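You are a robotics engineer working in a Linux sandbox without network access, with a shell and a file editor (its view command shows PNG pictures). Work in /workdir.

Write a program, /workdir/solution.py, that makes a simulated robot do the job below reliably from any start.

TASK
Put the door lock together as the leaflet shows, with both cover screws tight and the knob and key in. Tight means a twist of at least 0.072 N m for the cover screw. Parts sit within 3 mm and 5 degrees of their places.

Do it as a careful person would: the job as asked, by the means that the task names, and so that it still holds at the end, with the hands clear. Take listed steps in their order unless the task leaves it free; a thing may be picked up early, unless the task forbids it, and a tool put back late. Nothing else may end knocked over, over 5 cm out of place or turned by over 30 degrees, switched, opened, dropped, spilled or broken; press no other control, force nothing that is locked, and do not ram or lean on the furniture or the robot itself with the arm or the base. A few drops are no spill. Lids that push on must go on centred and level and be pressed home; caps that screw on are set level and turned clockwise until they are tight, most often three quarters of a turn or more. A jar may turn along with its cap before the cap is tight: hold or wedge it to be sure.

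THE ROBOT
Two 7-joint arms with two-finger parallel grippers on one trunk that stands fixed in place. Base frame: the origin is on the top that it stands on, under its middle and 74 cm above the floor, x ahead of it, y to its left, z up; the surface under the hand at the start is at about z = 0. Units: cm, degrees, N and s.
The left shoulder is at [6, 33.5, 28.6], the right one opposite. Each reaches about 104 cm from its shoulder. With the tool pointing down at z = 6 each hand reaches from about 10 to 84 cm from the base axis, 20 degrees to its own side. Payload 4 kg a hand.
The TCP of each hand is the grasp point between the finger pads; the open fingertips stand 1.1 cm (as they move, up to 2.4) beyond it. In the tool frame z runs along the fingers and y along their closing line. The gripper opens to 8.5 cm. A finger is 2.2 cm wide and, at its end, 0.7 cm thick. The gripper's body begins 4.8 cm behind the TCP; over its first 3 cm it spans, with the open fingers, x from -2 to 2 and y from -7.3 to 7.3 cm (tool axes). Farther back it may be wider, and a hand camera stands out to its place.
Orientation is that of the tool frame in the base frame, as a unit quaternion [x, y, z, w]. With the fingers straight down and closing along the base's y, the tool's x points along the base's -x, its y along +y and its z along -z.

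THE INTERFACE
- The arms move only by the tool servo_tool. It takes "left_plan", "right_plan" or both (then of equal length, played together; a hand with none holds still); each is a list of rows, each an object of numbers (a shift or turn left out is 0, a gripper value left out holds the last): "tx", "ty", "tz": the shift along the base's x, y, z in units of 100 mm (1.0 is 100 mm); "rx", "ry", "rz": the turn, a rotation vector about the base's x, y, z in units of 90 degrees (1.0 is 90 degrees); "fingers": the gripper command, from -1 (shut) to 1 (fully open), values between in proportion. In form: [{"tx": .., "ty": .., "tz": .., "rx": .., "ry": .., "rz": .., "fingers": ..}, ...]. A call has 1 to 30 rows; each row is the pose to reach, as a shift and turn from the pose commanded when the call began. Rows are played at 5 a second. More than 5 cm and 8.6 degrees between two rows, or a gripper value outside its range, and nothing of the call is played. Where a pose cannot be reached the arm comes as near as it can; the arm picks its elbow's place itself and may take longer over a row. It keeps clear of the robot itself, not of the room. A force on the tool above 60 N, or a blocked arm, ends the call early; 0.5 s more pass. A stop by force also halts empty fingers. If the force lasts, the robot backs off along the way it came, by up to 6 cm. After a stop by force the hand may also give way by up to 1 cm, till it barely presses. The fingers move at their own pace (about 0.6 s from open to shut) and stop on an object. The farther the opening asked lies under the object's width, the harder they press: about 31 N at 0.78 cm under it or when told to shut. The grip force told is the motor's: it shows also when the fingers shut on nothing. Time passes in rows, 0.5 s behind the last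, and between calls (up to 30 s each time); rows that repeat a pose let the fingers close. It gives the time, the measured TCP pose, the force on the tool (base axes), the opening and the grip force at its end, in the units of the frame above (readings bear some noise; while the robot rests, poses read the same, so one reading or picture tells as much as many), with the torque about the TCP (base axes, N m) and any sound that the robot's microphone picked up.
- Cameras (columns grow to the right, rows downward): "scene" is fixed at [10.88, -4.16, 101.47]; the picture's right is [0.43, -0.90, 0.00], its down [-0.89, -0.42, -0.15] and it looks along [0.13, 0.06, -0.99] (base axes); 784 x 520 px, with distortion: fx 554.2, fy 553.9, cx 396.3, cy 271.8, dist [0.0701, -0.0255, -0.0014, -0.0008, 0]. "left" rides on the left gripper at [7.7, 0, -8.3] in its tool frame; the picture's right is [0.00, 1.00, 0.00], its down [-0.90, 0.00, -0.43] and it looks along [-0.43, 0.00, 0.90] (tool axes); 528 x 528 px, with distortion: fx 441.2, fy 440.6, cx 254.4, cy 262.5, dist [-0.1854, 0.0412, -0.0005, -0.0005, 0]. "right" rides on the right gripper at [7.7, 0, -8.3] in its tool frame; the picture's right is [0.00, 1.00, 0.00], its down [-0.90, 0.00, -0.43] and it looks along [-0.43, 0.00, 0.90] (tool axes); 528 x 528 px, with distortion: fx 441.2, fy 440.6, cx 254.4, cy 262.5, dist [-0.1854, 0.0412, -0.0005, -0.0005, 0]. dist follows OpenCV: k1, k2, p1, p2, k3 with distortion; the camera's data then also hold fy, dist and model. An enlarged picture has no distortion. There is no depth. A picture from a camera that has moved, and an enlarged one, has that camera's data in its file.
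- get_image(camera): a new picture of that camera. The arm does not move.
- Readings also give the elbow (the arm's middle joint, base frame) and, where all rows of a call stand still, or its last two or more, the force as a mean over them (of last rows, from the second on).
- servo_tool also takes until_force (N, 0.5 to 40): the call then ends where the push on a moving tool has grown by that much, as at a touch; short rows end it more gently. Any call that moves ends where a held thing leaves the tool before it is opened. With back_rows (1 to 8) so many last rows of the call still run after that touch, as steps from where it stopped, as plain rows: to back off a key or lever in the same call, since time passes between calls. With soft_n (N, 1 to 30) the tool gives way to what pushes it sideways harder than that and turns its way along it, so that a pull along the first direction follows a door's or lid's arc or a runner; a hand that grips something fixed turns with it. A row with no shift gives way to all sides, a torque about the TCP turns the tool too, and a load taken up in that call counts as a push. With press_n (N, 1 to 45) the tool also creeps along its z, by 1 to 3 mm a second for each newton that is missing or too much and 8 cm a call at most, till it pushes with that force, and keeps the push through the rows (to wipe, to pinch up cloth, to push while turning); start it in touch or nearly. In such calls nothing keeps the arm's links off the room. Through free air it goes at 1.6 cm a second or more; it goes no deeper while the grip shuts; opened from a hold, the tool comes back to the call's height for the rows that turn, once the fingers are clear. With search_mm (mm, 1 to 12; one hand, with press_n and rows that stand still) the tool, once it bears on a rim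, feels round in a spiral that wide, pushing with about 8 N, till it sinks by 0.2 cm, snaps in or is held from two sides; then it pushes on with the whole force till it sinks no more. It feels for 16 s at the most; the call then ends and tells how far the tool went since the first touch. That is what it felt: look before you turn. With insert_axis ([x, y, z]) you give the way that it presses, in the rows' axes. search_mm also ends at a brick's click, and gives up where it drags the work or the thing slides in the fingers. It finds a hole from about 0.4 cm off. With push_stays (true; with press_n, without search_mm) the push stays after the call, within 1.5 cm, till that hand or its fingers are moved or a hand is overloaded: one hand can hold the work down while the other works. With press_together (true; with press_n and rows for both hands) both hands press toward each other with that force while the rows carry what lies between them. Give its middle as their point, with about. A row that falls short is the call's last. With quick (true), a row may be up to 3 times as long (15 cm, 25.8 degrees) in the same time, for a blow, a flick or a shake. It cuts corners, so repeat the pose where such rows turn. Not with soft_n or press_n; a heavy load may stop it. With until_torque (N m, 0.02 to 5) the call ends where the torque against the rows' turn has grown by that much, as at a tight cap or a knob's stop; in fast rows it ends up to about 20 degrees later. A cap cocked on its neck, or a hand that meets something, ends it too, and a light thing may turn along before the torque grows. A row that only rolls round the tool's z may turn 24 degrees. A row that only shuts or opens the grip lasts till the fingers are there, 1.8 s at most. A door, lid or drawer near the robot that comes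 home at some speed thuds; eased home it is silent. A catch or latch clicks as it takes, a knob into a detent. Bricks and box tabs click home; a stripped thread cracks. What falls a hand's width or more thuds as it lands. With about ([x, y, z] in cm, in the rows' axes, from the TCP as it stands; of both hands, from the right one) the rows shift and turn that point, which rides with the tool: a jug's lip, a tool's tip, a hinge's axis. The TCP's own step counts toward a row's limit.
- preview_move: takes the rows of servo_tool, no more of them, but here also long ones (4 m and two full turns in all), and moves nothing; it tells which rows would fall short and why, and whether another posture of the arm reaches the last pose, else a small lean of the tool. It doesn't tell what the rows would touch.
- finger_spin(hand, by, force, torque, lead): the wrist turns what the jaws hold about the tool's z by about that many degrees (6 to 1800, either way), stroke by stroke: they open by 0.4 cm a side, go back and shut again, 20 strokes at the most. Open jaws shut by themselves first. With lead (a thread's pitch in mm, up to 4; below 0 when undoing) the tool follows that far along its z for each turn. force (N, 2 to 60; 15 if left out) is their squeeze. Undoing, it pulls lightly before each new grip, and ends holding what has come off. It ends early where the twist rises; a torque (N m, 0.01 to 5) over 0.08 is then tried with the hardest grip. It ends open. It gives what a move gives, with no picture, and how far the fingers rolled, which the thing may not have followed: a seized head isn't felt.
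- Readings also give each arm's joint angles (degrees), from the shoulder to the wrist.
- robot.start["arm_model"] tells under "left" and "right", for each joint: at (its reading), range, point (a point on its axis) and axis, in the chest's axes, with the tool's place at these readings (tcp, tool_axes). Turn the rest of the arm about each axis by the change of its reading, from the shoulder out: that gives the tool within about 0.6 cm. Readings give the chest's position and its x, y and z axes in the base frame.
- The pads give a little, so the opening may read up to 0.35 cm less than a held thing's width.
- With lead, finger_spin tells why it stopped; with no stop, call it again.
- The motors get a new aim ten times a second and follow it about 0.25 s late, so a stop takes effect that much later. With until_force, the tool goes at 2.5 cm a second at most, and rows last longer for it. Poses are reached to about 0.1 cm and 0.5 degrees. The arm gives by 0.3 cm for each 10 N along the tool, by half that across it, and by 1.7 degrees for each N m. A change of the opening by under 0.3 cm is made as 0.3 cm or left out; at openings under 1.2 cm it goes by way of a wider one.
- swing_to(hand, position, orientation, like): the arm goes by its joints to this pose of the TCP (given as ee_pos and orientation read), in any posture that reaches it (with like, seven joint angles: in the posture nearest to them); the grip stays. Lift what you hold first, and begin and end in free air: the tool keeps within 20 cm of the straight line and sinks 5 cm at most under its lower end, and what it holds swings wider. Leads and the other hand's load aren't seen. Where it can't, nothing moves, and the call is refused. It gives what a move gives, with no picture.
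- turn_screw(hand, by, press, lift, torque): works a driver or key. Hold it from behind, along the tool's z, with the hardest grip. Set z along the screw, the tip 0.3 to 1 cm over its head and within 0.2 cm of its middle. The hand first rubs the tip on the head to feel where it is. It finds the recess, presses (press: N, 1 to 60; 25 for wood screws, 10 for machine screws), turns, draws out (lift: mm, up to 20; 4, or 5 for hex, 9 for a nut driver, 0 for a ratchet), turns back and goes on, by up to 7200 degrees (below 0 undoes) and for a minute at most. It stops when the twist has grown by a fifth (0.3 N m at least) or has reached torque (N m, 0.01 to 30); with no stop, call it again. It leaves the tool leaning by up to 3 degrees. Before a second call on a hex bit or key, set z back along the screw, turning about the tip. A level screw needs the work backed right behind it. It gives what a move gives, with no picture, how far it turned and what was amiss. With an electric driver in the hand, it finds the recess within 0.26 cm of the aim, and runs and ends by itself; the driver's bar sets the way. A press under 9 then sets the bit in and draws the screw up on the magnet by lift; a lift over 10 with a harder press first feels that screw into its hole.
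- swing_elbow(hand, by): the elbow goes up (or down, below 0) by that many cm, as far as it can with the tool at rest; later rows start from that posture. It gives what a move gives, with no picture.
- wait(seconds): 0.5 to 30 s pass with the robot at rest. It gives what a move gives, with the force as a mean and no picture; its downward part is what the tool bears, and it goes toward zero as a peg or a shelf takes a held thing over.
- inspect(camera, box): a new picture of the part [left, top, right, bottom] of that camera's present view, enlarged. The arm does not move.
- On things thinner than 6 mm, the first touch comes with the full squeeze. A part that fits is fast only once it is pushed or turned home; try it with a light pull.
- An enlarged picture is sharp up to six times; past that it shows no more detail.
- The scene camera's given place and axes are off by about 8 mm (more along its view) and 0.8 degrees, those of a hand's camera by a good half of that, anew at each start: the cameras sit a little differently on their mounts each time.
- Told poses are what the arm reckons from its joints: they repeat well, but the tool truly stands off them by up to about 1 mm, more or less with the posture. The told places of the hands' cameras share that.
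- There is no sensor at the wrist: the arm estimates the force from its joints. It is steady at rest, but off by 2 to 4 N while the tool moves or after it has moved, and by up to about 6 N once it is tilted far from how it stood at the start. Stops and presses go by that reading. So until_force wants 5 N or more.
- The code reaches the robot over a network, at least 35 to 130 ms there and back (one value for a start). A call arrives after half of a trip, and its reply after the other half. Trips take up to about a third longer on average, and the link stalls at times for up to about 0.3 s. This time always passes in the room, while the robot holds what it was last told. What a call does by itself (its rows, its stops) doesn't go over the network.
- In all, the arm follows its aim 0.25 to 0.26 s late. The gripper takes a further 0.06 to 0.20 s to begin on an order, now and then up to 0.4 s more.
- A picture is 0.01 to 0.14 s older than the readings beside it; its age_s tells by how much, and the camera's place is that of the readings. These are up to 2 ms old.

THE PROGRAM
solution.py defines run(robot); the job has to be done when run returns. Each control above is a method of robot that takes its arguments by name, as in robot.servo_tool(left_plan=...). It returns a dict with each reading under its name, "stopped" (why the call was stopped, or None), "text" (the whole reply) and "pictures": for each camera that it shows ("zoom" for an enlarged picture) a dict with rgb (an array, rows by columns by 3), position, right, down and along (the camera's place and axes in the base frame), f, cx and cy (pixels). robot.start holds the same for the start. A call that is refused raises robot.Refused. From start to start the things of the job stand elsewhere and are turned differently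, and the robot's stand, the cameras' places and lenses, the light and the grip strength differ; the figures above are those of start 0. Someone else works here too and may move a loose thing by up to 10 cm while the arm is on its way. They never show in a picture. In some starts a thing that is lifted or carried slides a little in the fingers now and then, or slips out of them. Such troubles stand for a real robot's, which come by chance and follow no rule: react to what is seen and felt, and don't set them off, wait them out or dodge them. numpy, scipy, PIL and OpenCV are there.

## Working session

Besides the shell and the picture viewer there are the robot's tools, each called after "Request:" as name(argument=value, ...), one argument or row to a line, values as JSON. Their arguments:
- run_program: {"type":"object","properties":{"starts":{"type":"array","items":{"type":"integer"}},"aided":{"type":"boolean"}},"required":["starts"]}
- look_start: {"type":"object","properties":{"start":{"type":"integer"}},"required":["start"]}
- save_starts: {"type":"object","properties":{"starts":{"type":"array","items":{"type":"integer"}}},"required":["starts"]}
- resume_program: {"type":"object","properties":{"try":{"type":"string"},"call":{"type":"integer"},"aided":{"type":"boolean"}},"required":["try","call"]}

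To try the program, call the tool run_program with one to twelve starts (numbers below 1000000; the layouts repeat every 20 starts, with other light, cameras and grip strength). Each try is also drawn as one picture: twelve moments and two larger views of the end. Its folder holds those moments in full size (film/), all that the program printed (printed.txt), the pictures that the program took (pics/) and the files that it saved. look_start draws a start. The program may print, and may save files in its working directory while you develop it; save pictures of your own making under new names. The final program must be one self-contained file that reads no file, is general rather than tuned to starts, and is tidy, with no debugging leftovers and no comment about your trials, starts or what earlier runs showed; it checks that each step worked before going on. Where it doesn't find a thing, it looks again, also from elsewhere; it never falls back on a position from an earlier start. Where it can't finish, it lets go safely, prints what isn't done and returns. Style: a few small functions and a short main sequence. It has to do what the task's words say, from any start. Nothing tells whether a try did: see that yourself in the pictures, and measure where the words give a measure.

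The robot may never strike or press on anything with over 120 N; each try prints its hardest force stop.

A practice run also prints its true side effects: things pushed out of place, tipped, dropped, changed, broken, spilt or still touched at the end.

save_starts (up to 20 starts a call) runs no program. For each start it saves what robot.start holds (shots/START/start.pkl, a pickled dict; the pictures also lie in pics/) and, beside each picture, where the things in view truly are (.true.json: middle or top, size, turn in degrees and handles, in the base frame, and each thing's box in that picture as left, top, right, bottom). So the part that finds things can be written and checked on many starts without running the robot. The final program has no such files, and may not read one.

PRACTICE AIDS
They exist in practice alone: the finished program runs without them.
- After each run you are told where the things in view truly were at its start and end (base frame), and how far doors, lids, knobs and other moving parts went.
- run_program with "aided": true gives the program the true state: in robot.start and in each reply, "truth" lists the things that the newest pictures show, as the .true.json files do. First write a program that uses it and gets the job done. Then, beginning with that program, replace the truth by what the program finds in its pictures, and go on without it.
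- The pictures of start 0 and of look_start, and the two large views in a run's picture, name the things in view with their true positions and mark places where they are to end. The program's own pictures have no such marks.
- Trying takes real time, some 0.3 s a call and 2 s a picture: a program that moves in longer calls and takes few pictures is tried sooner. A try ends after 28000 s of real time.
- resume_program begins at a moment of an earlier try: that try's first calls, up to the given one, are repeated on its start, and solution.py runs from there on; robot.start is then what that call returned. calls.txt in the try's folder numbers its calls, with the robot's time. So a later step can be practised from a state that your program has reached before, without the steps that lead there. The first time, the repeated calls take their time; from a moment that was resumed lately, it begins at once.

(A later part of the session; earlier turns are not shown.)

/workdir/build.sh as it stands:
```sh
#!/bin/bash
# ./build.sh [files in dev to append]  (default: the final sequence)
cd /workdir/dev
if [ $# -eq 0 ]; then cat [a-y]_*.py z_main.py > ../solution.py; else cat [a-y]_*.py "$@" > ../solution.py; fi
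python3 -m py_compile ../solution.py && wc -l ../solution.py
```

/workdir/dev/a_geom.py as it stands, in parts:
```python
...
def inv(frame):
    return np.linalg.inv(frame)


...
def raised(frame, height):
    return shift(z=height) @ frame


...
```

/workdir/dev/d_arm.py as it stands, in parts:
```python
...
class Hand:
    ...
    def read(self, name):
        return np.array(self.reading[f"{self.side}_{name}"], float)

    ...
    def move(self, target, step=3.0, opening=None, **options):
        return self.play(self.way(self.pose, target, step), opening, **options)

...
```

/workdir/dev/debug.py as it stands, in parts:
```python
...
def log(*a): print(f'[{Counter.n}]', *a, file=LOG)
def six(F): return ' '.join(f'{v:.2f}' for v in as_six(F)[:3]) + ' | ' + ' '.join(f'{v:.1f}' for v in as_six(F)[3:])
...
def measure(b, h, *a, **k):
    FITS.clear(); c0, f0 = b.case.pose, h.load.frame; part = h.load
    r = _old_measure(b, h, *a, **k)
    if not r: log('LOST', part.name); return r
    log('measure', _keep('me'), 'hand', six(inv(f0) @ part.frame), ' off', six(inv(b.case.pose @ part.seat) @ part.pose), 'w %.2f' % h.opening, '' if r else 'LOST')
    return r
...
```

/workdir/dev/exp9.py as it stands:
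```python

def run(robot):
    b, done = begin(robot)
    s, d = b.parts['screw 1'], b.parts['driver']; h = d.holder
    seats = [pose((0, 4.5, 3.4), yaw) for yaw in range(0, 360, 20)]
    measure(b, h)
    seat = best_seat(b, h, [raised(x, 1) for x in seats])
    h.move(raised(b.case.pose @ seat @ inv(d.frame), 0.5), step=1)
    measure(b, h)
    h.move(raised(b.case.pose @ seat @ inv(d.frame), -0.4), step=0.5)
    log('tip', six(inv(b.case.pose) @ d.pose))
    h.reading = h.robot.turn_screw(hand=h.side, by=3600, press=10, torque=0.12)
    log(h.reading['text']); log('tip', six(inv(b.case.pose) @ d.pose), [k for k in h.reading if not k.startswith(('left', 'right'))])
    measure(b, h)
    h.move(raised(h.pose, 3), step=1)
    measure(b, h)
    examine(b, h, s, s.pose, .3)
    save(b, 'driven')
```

```bash
cd /workdir; cat vf.py; cat dev/devlib.py; cat dev/t10.py dev/t13.py; ./build.sh debug.py exp9.py
```

```text
"""python3 vf.py cols width [-n] [-a] files...: best fits drawn on the saved views -> tmp/m.png"""
exec(open('/workdir/dev/devlib.py').read())
from mont import montage
SH={**{n:p.shape for n,p in lock_parts().items()},'case':case_shape(),'board':board_shape(),'stand':stand_shape()}
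def loadfit(f,shading=None):
    d=load(f); pic=d['pic']; pic['rgb']=cv2.imdecode(pic['png'],1); side=0 if d.get('side','')=='left' else 1
    w=d.get('w') or min(d['opening'])
    scr=[(gripper_shape(round(w,1),False) if n=='fingers' else SH[n],p,m) for n,p,m in d['screens']]
    tiny=any(n and 'screw' in n for n,*_ in d['fits'])
    return View(pic,d['mount'],scr),d
if __name__=='__main__':
    ims=[]; a=sys.argv[3:]
    for f in [x for x in a if x[0]!='-']:
        v,d=loadfit(f); best={}
        for n,st,F,s in d['fits']:
            if n and s>best.get(n,(0,-1))[1]: best[n]=(F,s)
        im=overlay(v,[] if '-n' in a else [(SH[n],F) for n,(F,s) in best.items()],2)
        cv2.putText(im,f.split('/')[-1][:-4]+' '+' '.join(f'{s:.2f}' for F,s in best.values()),(5,40),0,1.3,(0,255,255),3); ims.append(im)
    montage(ims,'tmp/m.png',int(sys.argv[1]),int(sys.argv[2]))
import pickle, sys; sys.path.append("/workdir")
for f in ['a_geom','b_vision','c_shapes','dims']: exec(compile(open(f'/workdir/dev/{f}.py').read(),f,'exec'))
def load(f): return pickle.load(open(f,'rb'))
def overlay(view, items, up=1):
    im=cv2.cvtColor(view.rgb,cv2.COLOR_RGB2BGR)
    if up!=1: im=cv2.resize(im,None,fx=up,fy=up,interpolation=cv2.INTER_CUBIC)
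    for shape,frame in items:
        p,at,n,_=view.edges(shape,frame)
        off,w=view.nearest_edges(at,n,max(1.5,0.03*view.scale(frame[:3,3])))
        ok=(w>0.2)&(np.abs(off)<max(0.04*view.scale(frame[:3,3]),1.0))
        for a,o in zip(at,ok):
            cv2.circle(im,tuple(np.round(((a+.5)*up-.5)*16).astype(int)),14,(0,200,0) if o else (255,0,255),-1,cv2.LINE_AA,4)
    return im
class Fixed(Shape):
    counts=None; rec=None
    def __init__(s,sp,h=1.0): super().__init__(sp); s.k=0; s.fast=Fixed.counts is not None
    def count(s,l):
        if Fixed.counts is None: n=super().count(l); Fixed.rec.append(n); return n
        s.k+=1; return Fixed.counts[s.k-1]
    def solid(s,c):
        if not s.fast: super().solid(c)
def fit_dims(build, d, free, groups, mounts, fit_mount, reaches, doubt=(1,1,0.05,0.05,0.05,5), vd=0.03, dd=0.2):
    """groups: list of [views(list of (view,mountkey,stopkey)), frame]"""
    d=dict(d); d0=dict(d)
    stops=sorted({s for g in groups for _,_,s in g[0]}); mk=sorted(mounts)
    nd,ng=len(free),len(groups)
    sig=np.r_[[dd]*nd, np.tile(doubt,ng), np.tile([.5,.5,.5,.5,.5,.5] if fit_mount else [1e-5]*6,len(mk)), np.tile([vd]*3+[vd*2]*3,len(stops))]
    x=np.zeros(len(sig))
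    def place(x,gi,v,m,s):
        o=nd+6*ng; a=o+6*mk.index(m); b=o+6*len(mk)+6*stops.index(s)
        return inv(v.told@mounts[m]@motion(x[a:a+6])@motion(x[b:b+6]))@groups[gi][1]@motion(x[nd+6*gi:nd+6*gi+6])
    for reach in reaches:
        d={**d0,**{k:d0[k]+x[i] for i,k in enumerate(free)}}
        Fixed.counts=None; Fixed.rec=[]; sh=build(d,Fixed); Fixed.counts=Fixed.rec
        alt=[build({**d,k:d[k]+1e-3},Fixed) for k in free]
        A=np.diag(sig**-2.0); b=-x/sig**2; res=[]
        for gi,g in enumerate(groups):
            for v,m,s in g[0]:
                P=place(x,gi,v,m,s); v.mount=inv(v.told)@groups[gi][1]@motion(x[nd+6*gi:nd+6*gi+6])@inv(P)
                pts,at,nr,keep=v.edges(sh,v.camera@P)
                if not len(pts): continue
                sc=v.scale((v.camera@P)[:3,3]); span=max(reach*sc,1.5)
                off,w=v.nearest_edges(at,nr,span)
                J=np.zeros((len(x),len(pts))); eye=inv(P)[:3,3]
                for i,a in enumerate(alt): J[i]=((v.project(carry(P,a.all_edges(eye)[0][keep]))-at)*nr).sum(1)/1e-3
                o=nd+6*ng
                for i in [*range(nd+6*gi,nd+6*gi+6),*range(o+6*mk.index(m),o+6*mk.index(m)+6),*range(o+6*len(mk)+6*stops.index(s),o+6*len(mk)+6*stops.index(s)+6)]:
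                    y=x.copy(); y[i]+=1e-3; J[i]=((v.project(carry(place(y,gi,v,m,s),pts))-at)*nr).sum(1)/1e-3
                W=w/(1+(off/(0.35*span))**2)**2/max(.5*span,1)**2
                A+=(J*W)@J.T; b+=(J*W)@off; res.append(np.median(np.abs(off[w>.3])) if (w>.3).any() else 0)
        x+=np.linalg.solve(A,b)
    sd=np.sqrt(np.diag(np.linalg.inv(A)))
    d={**d0,**{k:d0[k]+x[i] for i,k in enumerate(free)}}
    print(' '.join(f'{k}={d[k]:.3f}({sd[i]*1000:.0f})' for i,k in enumerate(free)))
    o=nd+6*ng
    for gi,g in enumerate(groups): g[1]=g[1]@motion(x[nd+6*gi:nd+6*gi+6]); print('pose',np.round(as_six(g[1]),3))
    if fit_mount:
        for i,m in enumerate(mk): mounts[m]=mounts[m]@motion(x[o+6*i:o+6*i+6]); print(m,np.round(as_six(mounts[m]),3),np.round(sd[o+6*i:o+6*i+6],3))

    print('median res',np.round(res,2))
    return d
np.set_printoptions(suppress=True,linewidth=200)
import json, glob
def truths(k):
    out={}
    for f in glob.glob(f'/workdir/shots/{k%20}/pics/*.true.json'):
        j=json.load(open(f))
        for t in (j if isinstance(j,list) else j['things']): out[(t['name'],tuple(t.get('centre',t.get('top',[0]))))]=t
    return list(out.values())
for f in sorted(glob.glob('/workdir/dev/[d-y]_*.py')): exec(compile(open(f).read(),f,'exec'))
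class FakeRobot:
    class Refused(Exception): pass
    def __init__(s,k): s.start=load(f'/workdir/shots/{k%20}/start.pkl')
class Emu:
    """a lookout with zooms emulated from the stitched tiles"""
    def __init__(s,run,n):
        d=load(f'{run}/s{n}.pkl'); s.d=d; s.view=View(d['pic'],d['mount']); s.case=d['case']
        T=[View(load(f'{run}/s{n}_{i}{j}.pkl')['pic'],d['mount']) for i in range(3) for j in range(3)]
        s.f=1300; N=1800; s.big=np.zeros((N,N,3),np.uint8); s.N=N
        for t in T:
            k=t.focal/s.f; M=np.array([[k[0],0,t.centre[0]-k[0]*N/2],[0,k[1],t.centre[1]-k[1]*N/2]])
            w=cv2.warpAffine(t.rgb,M,(N,N),flags=cv2.INTER_CUBIC|cv2.WARP_INVERSE_MAP,borderMode=cv2.BORDER_REPLICATE)
            m=cv2.warpAffine(np.pad(np.ones(np.array(t.rgb.shape[:2])-24,np.uint8),12),M,(N,N),flags=cv2.INTER_NEAREST|cv2.WARP_INVERSE_MAP)>0
            m&=w.max(2)>0; s.big[m]=w[m]
    def zoom(s,points,margin,screens=()):
        c=carry(inv(s.view.camera),points); p=c[:,:2]/c[:,2:]*s.f+s.N/2
        h=int(max((p.max(0)-p.min(0)).max()/2+margin*s.f/c[:,2].mean(),130)); m=np.clip((p.max(0)+p.min(0))/2,h,s.N-h).astype(int)
        pic=dict(s.d['pic'],rgb=s.big[m[1]-h:m[1]+h,m[0]-h:m[0]+h].copy(),f=s.f,fy=s.f,cx=s.N/2-m[0]+h,cy=s.N/2-m[1]+h,dist=None)
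        return View(pic,s.d['mount'],screens)
exec(open('/workdir/dev/devlib.py').read())
import time
def layout(k):
    T=truths(k); b=Bench(FakeRobot(k)); key=[t for t in T if t['name']=='door key'][0]['centre']
    b.lay_out(shift(round(key[0]-13.7),round((key[1]-4)*2)/2,1)); n=1
    for t in T:
        nm={'dead bolt':'dead bolt','spring latch':'latch','latch follower':'follower','door knob':'knob','cover screw':'screw'}.get(t['name'])
        if not nm: continue
        if nm=='screw': nm=f'screw {n}'; n+=1
        p=b.parts[nm]; R=pose(yaw=t['yaw']+90)@p.rests[0]; c=np.array(t['centre'])
        p.pose=shift(*(c-carry(R,p.shape.middle)))@R
        if nm!='dead bolt': p.pose=p.rested(p.pose,1.0)
        elif t['tilt']>2: p.pose=raised(p.pose,.5)
    return b
if __name__=='__main__':
  for k in range(20):
    b=layout(k); o=[]; t=time.time()
    for p in b.parts.values():
        if p.frame is None: continue
        try:
            h,yaw,lean,w=plan(b,p,p.seats()); T=p.grip(p.pose,yaw,lean)
            o.append(f"{p.name[:2]}:{h.side[0]}{lean or ''}{'!' if w<p.width+1 else ''}/{effort(h,T):.2f}".replace('/0.70','').replace('/0.','/'))
        except Unfinished: o.append(p.name[:3]+':NONE')
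        p.frame=p.seat
    print(k,' '.join(o),round(time.time()-t))
exec(open('/workdir/dev/t10.py').read().split("if __name__")[0])
import sys
for k in range(int(sys.argv[1]),20,2):
    b=layout(k); t=time.time()
    for n in list(b.parts)[:7]: b.parts[n].frame=b.parts[n].seat
    for n in ('screw 1','screw 2'):
        p=b.parts[n]
        if p.frame is None: continue
        F=p.pose; m=p.middle; o=[]; R=regrip_place(b,p)
        for a in range(0,360,45):
            p.pose=pose(m,a-heading(F[:,2]))@shift(*-m)@F
            r=plan(b,p,[p.pose],[R])
            if r:
                _,h,yaw,lean,w=r; T=p.grip(p.pose,yaw,lean)
                o.append(f"{h.side[0]}{lean:3d}{'!' if w<p.width+1 else ' '}{effort(h,T):.2f}".replace('0.70','   ').replace('0.','.'))
            else: o.append('NONE    ')
        print(k,m.round(0)[:2],R[:2,3].round(),round(heading(R[:,2])),'|'.join(o),round(time.time()-t),flush=True); p.frame=p.seat
1363 ../solution.py
```

View /workdir/start0/pics/000_scene.png

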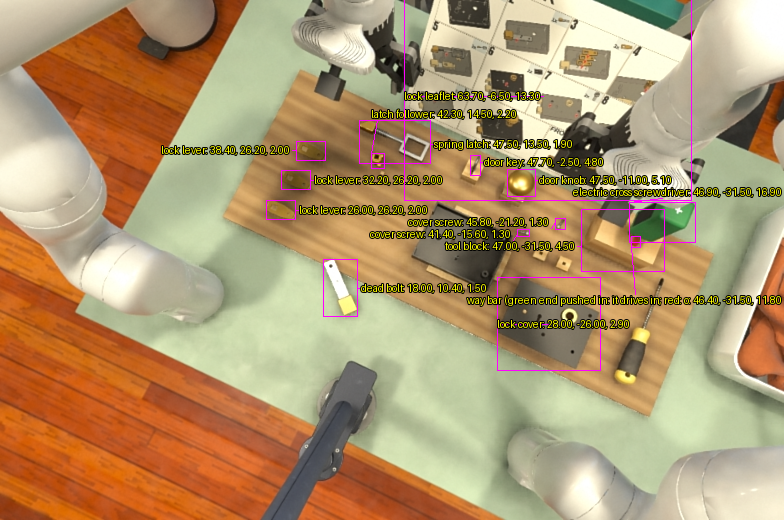

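Request:
resume_program(
  try="019_start6",
  call=460,
  aided=true,
)

```text
start 6: the program crashed; ended at 702 s after 7 calls; force stops 0; side effects: lock tools power is still touched; picture: runs/020_start6/film.png
truly, at the start (base frame, cm): dead bolt middle [21.5, 12.3, 1.9], turned 177.0 degrees; lock lever middle [26.0, 26.2, 2.0], turned -90.0 degrees; lock lever middle [32.2, 26.2, 2.0], turned -90.0 degrees; lock lever middle [38.4, 26.2, 2.0], turned -90.0 degrees; latch follower middle [38.6, 17.0, 2.2], turned -39.0 degrees; spring latch middle [47.2, 14.2, 1.9], turned -73.0 degrees; lock cover middle [28.0, -26.0, 2.9], turned -90.0 degrees; door knob middle [45.5, -15.6, 4.8], turned -5.0 degrees; door key middle [47.7, -2.5, 4.8], turned -90.0 degrees; cover screw middle [48.5, -22.8, 1.3], turned -79.0 degrees; cover screw middle [51.7, -0.6, 1.3], turned 41.0 degrees; electric cross screwdriver middle [46.9, -31.5, 16.9], turned -90.0 degrees; way bar (green end pushed in: it drives in; red: o middle [46.4, -31.5, 11.8], slid to 0.5 (shut -0.5, open 0.5); lock leaflet middle [63.7, -6.5, 13.3], turned -90.0 degrees; lock work board middle [36.5, -6.5, 2.3], turned -90.0 degrees; lock case middle [34.0, -6.5, 2.5], turned -90.0 degrees
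truly, at the end (base frame, cm): dead bolt middle [31.6, -2.5, 2.3], turned -90.0 degrees; lock lever middle [31.5, -4.9, 2.6], turned -90.0 degrees; lock lever middle [31.5, -4.8, 2.3], turned -90.0 degrees; latch follower middle [36.4, -9.3, 2.3], turned -90.0 degrees; spring latch middle [36.4, -4.2, 2.3], turned -90.0 degrees; lock cover middle [33.9, -6.5, 4.0], turned -90.0 degrees; door knob middle [45.5, -15.6, 4.8], turned -5.0 degrees; door key middle [47.7, -2.5, 4.8], turned -90.0 degrees; cover screw middle [33.9, -2.0, 3.3], turned -93.0 degrees; cover screw middle [29.3, 13.7, 1.3], turned -10.0 degrees; electric cross screwdriver middle [33.9, -2.0, 20.2], turned -90.0 degrees; way bar (green end pushed in: it drives in; red: o middle [33.4, -2.0, 15.2], slid to 0.5 (shut -0.5, open 0.5); electric cross screwdriver shaft middle [33.9, -2.0, 9.8], turned to -0.0 degrees (shut 0.0, open 360.0); lock case middle [34.0, -6.5, 2.5], turned -90.0 degrees; lock work board middle [36.5, -6.5, 2.3], turned -90.0 degrees; lock leaflet middle [63.7, -6.5, 13.3], turned -90.0 degrees
truly, parts that move: way bar (green end pushed in: it drives in; red: o slides from -5 (shut) to 5 (open) mm: 5 at the start, 5 to 5 on the way, 5 at the end; electric cross screwdriver shaft turns from 0 (shut) to 360 (open) degrees: -0 at the start, -0 to -0 on the way, -0 at the end
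Traceback (most recent call last):
  File "solution.py", line 1357, in run
    h.reading = h.robot.turn_screw(hand=h.side, by=3600, press=10, torque=0.12)
                ~~~~~~~~~~~~~~~~~~^^^^^^^^^^^^^^^^^^^^^^^^^^^^^^^^^^^^^^^^^^^^^
  File "solution.py", line 1267, in g
    r = f(**a); Counter.t = r.get('t', Counter.t); Counter.last = r
Refused: null is not a number from 0 to 20
```

```bash
cd /workdir && sed -i 's/by=3600, press=10, torque=0.12/by=3600, press=10, lift=4, torque=0.12/' dev/exp9.py && ./build.sh debug.py exp9.py
```

```text
1363 ../solution.py
```

Request:
resume_program(
  try="019_start6",
  call=460,
  aided=true,
)

```text
start 6: the program ran to its end; ended at 731 s after 13 calls; force stops 0; side effects: lock tools power is still touched; picture: runs/021_start6/film.png
truly, at the start (base frame, cm): dead bolt middle [21.5, 12.3, 1.9], turned 177.0 degrees; lock lever middle [26.0, 26.2, 2.0], turned -90.0 degrees; lock lever middle [32.2, 26.2, 2.0], turned -90.0 degrees; lock lever middle [38.4, 26.2, 2.0], turned -90.0 degrees; latch follower middle [38.6, 17.0, 2.2], turned -39.0 degrees; spring latch middle [47.2, 14.2, 1.9], turned -73.0 degrees; lock cover middle [28.0, -26.0, 2.9], turned -90.0 degrees; door knob middle [45.5, -15.6, 4.8], turned -5.0 degrees; door key middle [47.7, -2.5, 4.8], turned -90.0 degrees; cover screw middle [48.5, -22.8, 1.3], turned -79.0 degrees; cover screw middle [51.7, -0.6, 1.3], turned 41.0 degrees; electric cross screwdriver middle [46.9, -31.5, 16.9], turned -90.0 degrees; way bar (green end pushed in: it drives in; red: o middle [46.4, -31.5, 11.8], slid to 0.5 (shut -0.5, open 0.5); lock leaflet middle [63.7, -6.5, 13.3], turned -90.0 degrees; lock work board middle [36.5, -6.5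, 2.3], turned -90.0 degrees; lock case middle [34.0, -6.5, 2.5], turned -90.0 degrees
truly, at the end (base frame, cm): dead bolt middle [31.7, -2.4, 2.3], turned -91.0 degrees; lock lever middle [31.6, -4.9, 2.0], turned -91.0 degrees; latch follower middle [36.4, -9.3, 2.3], turned -91.0 degrees; spring latch middle [36.5, -4.3, 2.3], turned -91.0 degrees; lock cover middle [34.0, -6.5, 4.0], turned -91.0 degrees; door knob middle [45.5, -15.6, 4.8], turned -5.0 degrees; door key middle [47.7, -2.5, 4.8], turned -90.0 degrees; cover screw middle [34.1, -2.0, 2.8], turned 152.0 degrees; cover screw middle [29.3, 13.7, 1.3], turned -10.0 degrees; electric cross screwdriver middle [33.9, -2.2, 22.0], turned -89.0 degrees; way bar (green end pushed in: it drives in; red: o middle [33.5, -2.2, 17.0], slid to 0.5 (shut -0.5, open 0.5); electric cross screwdriver shaft middle [34.0, -2.1, 11.7], turned to -2285.1 degrees (shut 0.0, open 360.0); lock case middle [34.0, -6.5, 2.5], turned -91.0 degrees; lock work board middle [36.5, -6.5, 2.3], turned -90.0 degrees; lock leaflet middle [63.7, -6.5, 13.3], turned -90.0 degrees; tool block middle [46.9, -31.5, 4.5], turned -90.0 degrees
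truly, parts that move: way bar (green end pushed in: it drives in; red: o slides from -5 (shut) to 5 (open) mm: 5 at the start, 5 to 5 on the way, 5 at the end; electric cross screwdriver shaft turns from 0 (shut) to 360 (open) degrees: -0 at the start, -2285.1 to -0 on the way, -2285.1 at the end
```

```bash
cd /workdir && cat runs/021_start6/log.txt | cut -c1-1500
```

```text
[399]  reg 0.87 0.88 0.03 -0.04 -0.01 | -0.0 0.0 -0.0
[400] measure 0.95 0.95 hand 0.06 0.03 -0.05 | 0.1 -0.0 0.2  off -13.04 29.37 6.55 | 0.2 0.2 0.6 w 4.19 
[402]  reg 0.88 0.88 -0.00 0.03 0.00 | -0.0 0.0 -0.0
[403] measure 0.96 0.95 hand -0.06 0.03 -0.03 | 0.1 0.1 0.0  off -12.95 29.52 4.27 | -0.1 -0.2 0.1 w 4.19 
[404] tip -0.11 4.59 3.93 | 0.1 0.3 0.0
[405]   STOP turn_screw the twist has grown
[405] t: 728.1
left_ee_pos: [42.0, 44.98, 31.99]
left_orientation: [0.924, -0.382, 0.0, -0.003]
left_ft_force: [-1.3, 0.0, -1.6]
left_wrist_torque: [0.16, -0.08, -0.02]
left_grip_width: 1.31
left_grasp_force: 0.1
left_joint angles: [-17.0, 9.8, 1.7, 93.3, -0.1, 76.7, 63.5]
left_elbow: [12.7, 35.6, 70.01]
right_ee_pos: [33.8, -2.29, 24.55]
right_orientation: [1.0, 0.008, 0.0, -0.006]
right_ft_force: [1.3, 1.6, -5.9]
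right_wrist_torque: [-0.28, 0.19, 0.2]
right_grip_width: 4.19
right_grasp_force: 42.8
right_joint angles: [49.2, 17.4, 2.4, 97.4, -1.3, 64.6, -45.5]
right_elbow: [14.72, -23.79, 68.69]
chest position: [0.0, -0.01, 28.58]
chest axes: [[1.0, 0.0, -0.0001], [0.0, 1.0, 0.0], [0.0001, 0.0, 1.0]]
heard: click
turned: 0.0
stopped: the twist has grown
[405] tip 0.03 4.52 2.70 | 0.9 -0.1 1.5 ['stopped', 'text', 't', 'chest position', 'chest axes', 'heard', 'turned', 'truth', 'pictures']
[406]  reg 0.82 0.82 0.02 -0.01 0.01 | -0.0 0.0 -1.1
[407] measure 0.94 0.94 hand 0.10 -0.02 0.01 | -0.1 -0.3 -0.3  off -12.98 29.51 2.11 | 0.9 -0.4 2.4 w 4.19 
[409]  reg 0.86 0.86 0.01 0.00 -0.03 | -0.0 0.0 -0.2
[410] measure 0.96 0.95 hand -0.02 -0.02 -0.03 | -0.0 0.1 0.1  off -13.02 29.49 5.24 | 0.8 -0.3 2.4 w 4.19 
[411] examine screw 1 r 1.00 1.00 0.12 4.50 1.20 | -0.1 -0.8 11.1 1.00
[411] ===== driven t 730.2
```

```bash
cd /workdir && python3 - <<'E'
s=open('dev/exp9.py').read()
a=s.index("    h.reading = h.robot.turn_screw")
s=s[:a]+'''    for tq in (0.03, 0.12, 0.3):
        r = h.reading = h.robot.turn_screw(hand=h.side, by=3600, press=10, lift=4, torque=tq)
        log(tq, r['t'], r['stopped'], r.get('heard'), r['turned'], r['right_wrist_torque'], r['right_ft_force'], 'tip', six(inv(b.case.pose) @ d.pose))
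        h.move(raised(h.pose, 3), step=1)
        r = h.robot.get_image(camera='right')
        log([t for t in r['truth'] if 'screw' in t['name'] and 'cross screwdriver' != t['name'][-17:]])
        measure(b, h)
        h.move(raised(b.case.pose @ seat @ inv(d.frame), -0.8), step=0.5)
'''
open('dev/exp10.py','w').write(s)
E
./build.sh debug.py exp10.py
```

```text
1364 ../solution.py
```

Request:
resume_program(
  try="019_start6",
  call=460,
  aided=true,
)

```text
start 6: the program ran to its end; ended at 779 s after 24 calls; force stops 0; side effects: lock tools power is still touched; picture: runs/022_start6/film.png
truly, at the start (base frame, cm): dead bolt middle [21.5, 12.3, 1.9], turned 177.0 degrees; lock lever middle [26.0, 26.2, 2.0], turned -90.0 degrees; lock lever middle [32.2, 26.2, 2.0], turned -90.0 degrees; lock lever middle [38.4, 26.2, 2.0], turned -90.0 degrees; latch follower middle [38.6, 17.0, 2.2], turned -39.0 degrees; spring latch middle [47.2, 14.2, 1.9], turned -73.0 degrees; lock cover middle [28.0, -26.0, 2.9], turned -90.0 degrees; door knob middle [45.5, -15.6, 4.8], turned -5.0 degrees; door key middle [47.7, -2.5, 4.8], turned -90.0 degrees; cover screw middle [48.5, -22.8, 1.3], turned -79.0 degrees; cover screw middle [51.7, -0.6, 1.3], turned 41.0 degrees; electric cross screwdriver middle [46.9, -31.5, 16.9], turned -90.0 degrees; way bar (green end pushed in: it drives in; red: o middle [46.4, -31.5, 11.8], slid to 0.5 (shut -0.5, open 0.5); lock leaflet middle [63.7, -6.5, 13.3], turned -90.0 degrees; lock work board middle [36.5, -6.5, 2.3], turned -90.0 degrees; lock case middle [34.0, -6.5, 2.5], turned -90.0 degrees
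truly, at the end (base frame, cm): dead bolt middle [31.7, -2.4, 2.3], turned -91.0 degrees; latch follower middle [36.3, -9.3, 2.3], turned -91.0 degrees; spring latch middle [36.5, -4.3, 2.3], turned -91.0 degrees; lock cover middle [34.0, -6.5, 4.0], turned -91.0 degrees; door knob middle [45.5, -15.6, 4.8], turned -5.0 degrees; door key middle [47.7, -2.5, 4.8], turned -90.0 degrees; cover screw middle [34.1, -2.0, 2.8], turned 150.0 degrees; cover screw middle [29.3, 13.7, 1.3], turned -10.0 degrees; electric cross screwdriver middle [34.0, -2.1, 19.8], turned -91.0 degrees; way bar (green end pushed in: it drives in; red: o middle [33.6, -2.0, 14.7], slid to 0.5 (shut -0.5, open 0.5); electric cross screwdriver shaft middle [34.1, -2.0, 9.4], turned to -2466.8 degrees (shut 0.0, open 360.0); lock case middle [34.0, -6.5, 2.5], turned -91.0 degrees; lock work board middle [36.5, -6.5, 2.3], turned -90.0 degrees; lock leaflet middle [63.7, -6.5, 13.3], turned -90.0 degrees; tool block middle [46.9, -31.5, 4.5], turned -90.0 degrees
truly, parts that move: way bar (green end pushed in: it drives in; red: o slides from -5 (shut) to 5 (open) mm: 5 at the start, 5 to 5 on the way, 5 at the end; electric cross screwdriver shaft turns from 0 (shut) to 360 (open) degrees: -0 at the start, -2466.8 to -0 on the way, -2466.8 at the end
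```

```bash
cd /workdir && cat runs/022_start6/log.txt | cut -c1-900
```

```text
[399]  reg 0.88 0.88 0.02 -0.04 -0.00 | -0.0 0.0 -0.0
[400] measure 0.95 0.95 hand 0.06 0.04 -0.05 | 0.1 -0.0 0.2  off -13.03 29.38 6.55 | 0.2 0.2 0.6 w 4.19 
[402]  reg 0.88 0.88 -0.00 0.03 0.00 | -0.0 0.0 -0.0
[403] measure 0.94 0.94 hand -0.02 0.04 0.01 | 0.1 0.0 -0.0  off -12.97 29.47 4.28 | -0.1 -0.1 0.1 w 4.19 
[404] tip -0.10 4.55 4.00 | 0.1 0.2 -0.0
[405]   STOP turn_screw the twist has grown
[405] 0.03 726.8 the twist has grown click 0.0 [-0.04, -0.03, 0.02] [0.9, -0.2, -5.4] tip 0.06 4.46 2.75 | 0.7 0.1 1.3
[407] [{'name': 'cover screw', 'centre': [34.1, -2.0, 2.8], 'size': [0.9, 0.9, 2.2], 'yaw': 152.0, 'tilt': 0, 'foot_top_z': [1.7, 3.9]}, {'name': 'cover screw', 'centre': [29.3, 13.7, 1.3], 'size': [0.9, 0.9, 2.2], 'yaw': -10.0, 'tilt': 82, 'foot_top_z': [0.6, 2.1]}, {'name': 'electric cross screwdriver shaft', 'centre': [34.0, -2.1, 11.7], 'moves': 'turns', 'axis': [-0.01, -0.01, 1.0], 'pivot': [34.1, -2.1, 6.8], 'now': -2284.7, 'shut_open': [0.0, 360.0]}]
[408]  reg 0.84 0.84 0.04 -0.01 0.00 | 0.0 0.0 -1.0
[409] measure 0.96 0.96 hand 0.02 -0.01 -0.02 | -0.1 -0.1 -0.0  off -13.02 29.44 5.22 | 0.6 0.0 2.0 w 4.19 
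[411]   STOP turn_screw the twist has grown
[411] 0.12 751.8 the twist has grown click, click 0.0 [-0.02, 0.03, 0.07] [0.3, 0.6, -5.7] tip -0.01 4.53 2.71 | 0.2 0.1 3.0
[413] [{'name': 'cover screw', 'centre': [34.1, -2.0, 2.8], 'size': [0.9, 0.9, 2.2], 'yaw': 151.0, 'tilt': 0, 'foot_top_z': [1.7, 3.9]}, {'name': 'cover screw', 'centre': [29.3, 13.7, 1.3], 'size': [0.9, 0.9, 2.2], 'yaw': -10.0, 'tilt': 82, 'foot_top_z': [0.6, 2.1]}, {'name': 'electric cross screwdriver shaft', 'centre': [34.1, -2.1, 11.7], 'moves': 'turns', 'axis': [0.0, 0.0, 1.0], 'pivot': [34.1, -2.0, 6.8], 'now': -2376.1, 'shut_open': [0.0, 360.0]}]
[414]  reg 0.87 0.88 -0.00 -0.03 -0.00 | -0.0 0.0 -0.3
[415] measure 0.95 0.95 hand -0.03 -0.10 -0.03 | -0.1 -0.0 -0.0  off -13.05 29.46 5.21 | 0.1 0.1 2.9 w 4.19 
[417]   STOP turn_screw the twist has grown
[417] 0.3 775.5 the twist has grown click, click 0.0 [-0.29, 0.16, 0.11] [0.7, 1.2, -4.9] tip -0.05 4.46 2.69 | -0.2 0.3 2.9
[419] [{'name': 'cover screw', 'centre': [34.1, -2.0, 2.8], 'size': [0.9, 0.9, 2.2], 'yaw': 150.0, 'tilt': 0, 'foot_top_z': [1.7, 3.9]}, {'name': 'cover screw', 'centre': [29.3, 13.7, 1.3], 'size': [0.9, 0.9, 2.2], 'yaw': -10.0, 'tilt': 82, 'foot_top_z': [0.6, 2.1]}, {'name': 'electric cross screwdriver shaft', 'centre': [34.1, -2.0, 11.7], 'moves': 'turns', 'axis': [0.0, 0.0, 1.0], 'pivot': [34.1, -2.0, 6.8], 'now': -2466.8, 'shut_open': [0.0, 360.0]}]
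[420]  reg 0.88 0.88 -0.01 0.03 -0.01 | -0.0 0.0 -0.0
[421] measure 0.94 0.94 hand 0.00 0.11 -0.00 | 0.1 0.0 -0.2  off -12.99 29.51 5.24 | -0.2 0.3 2.6 w 4.19 
```

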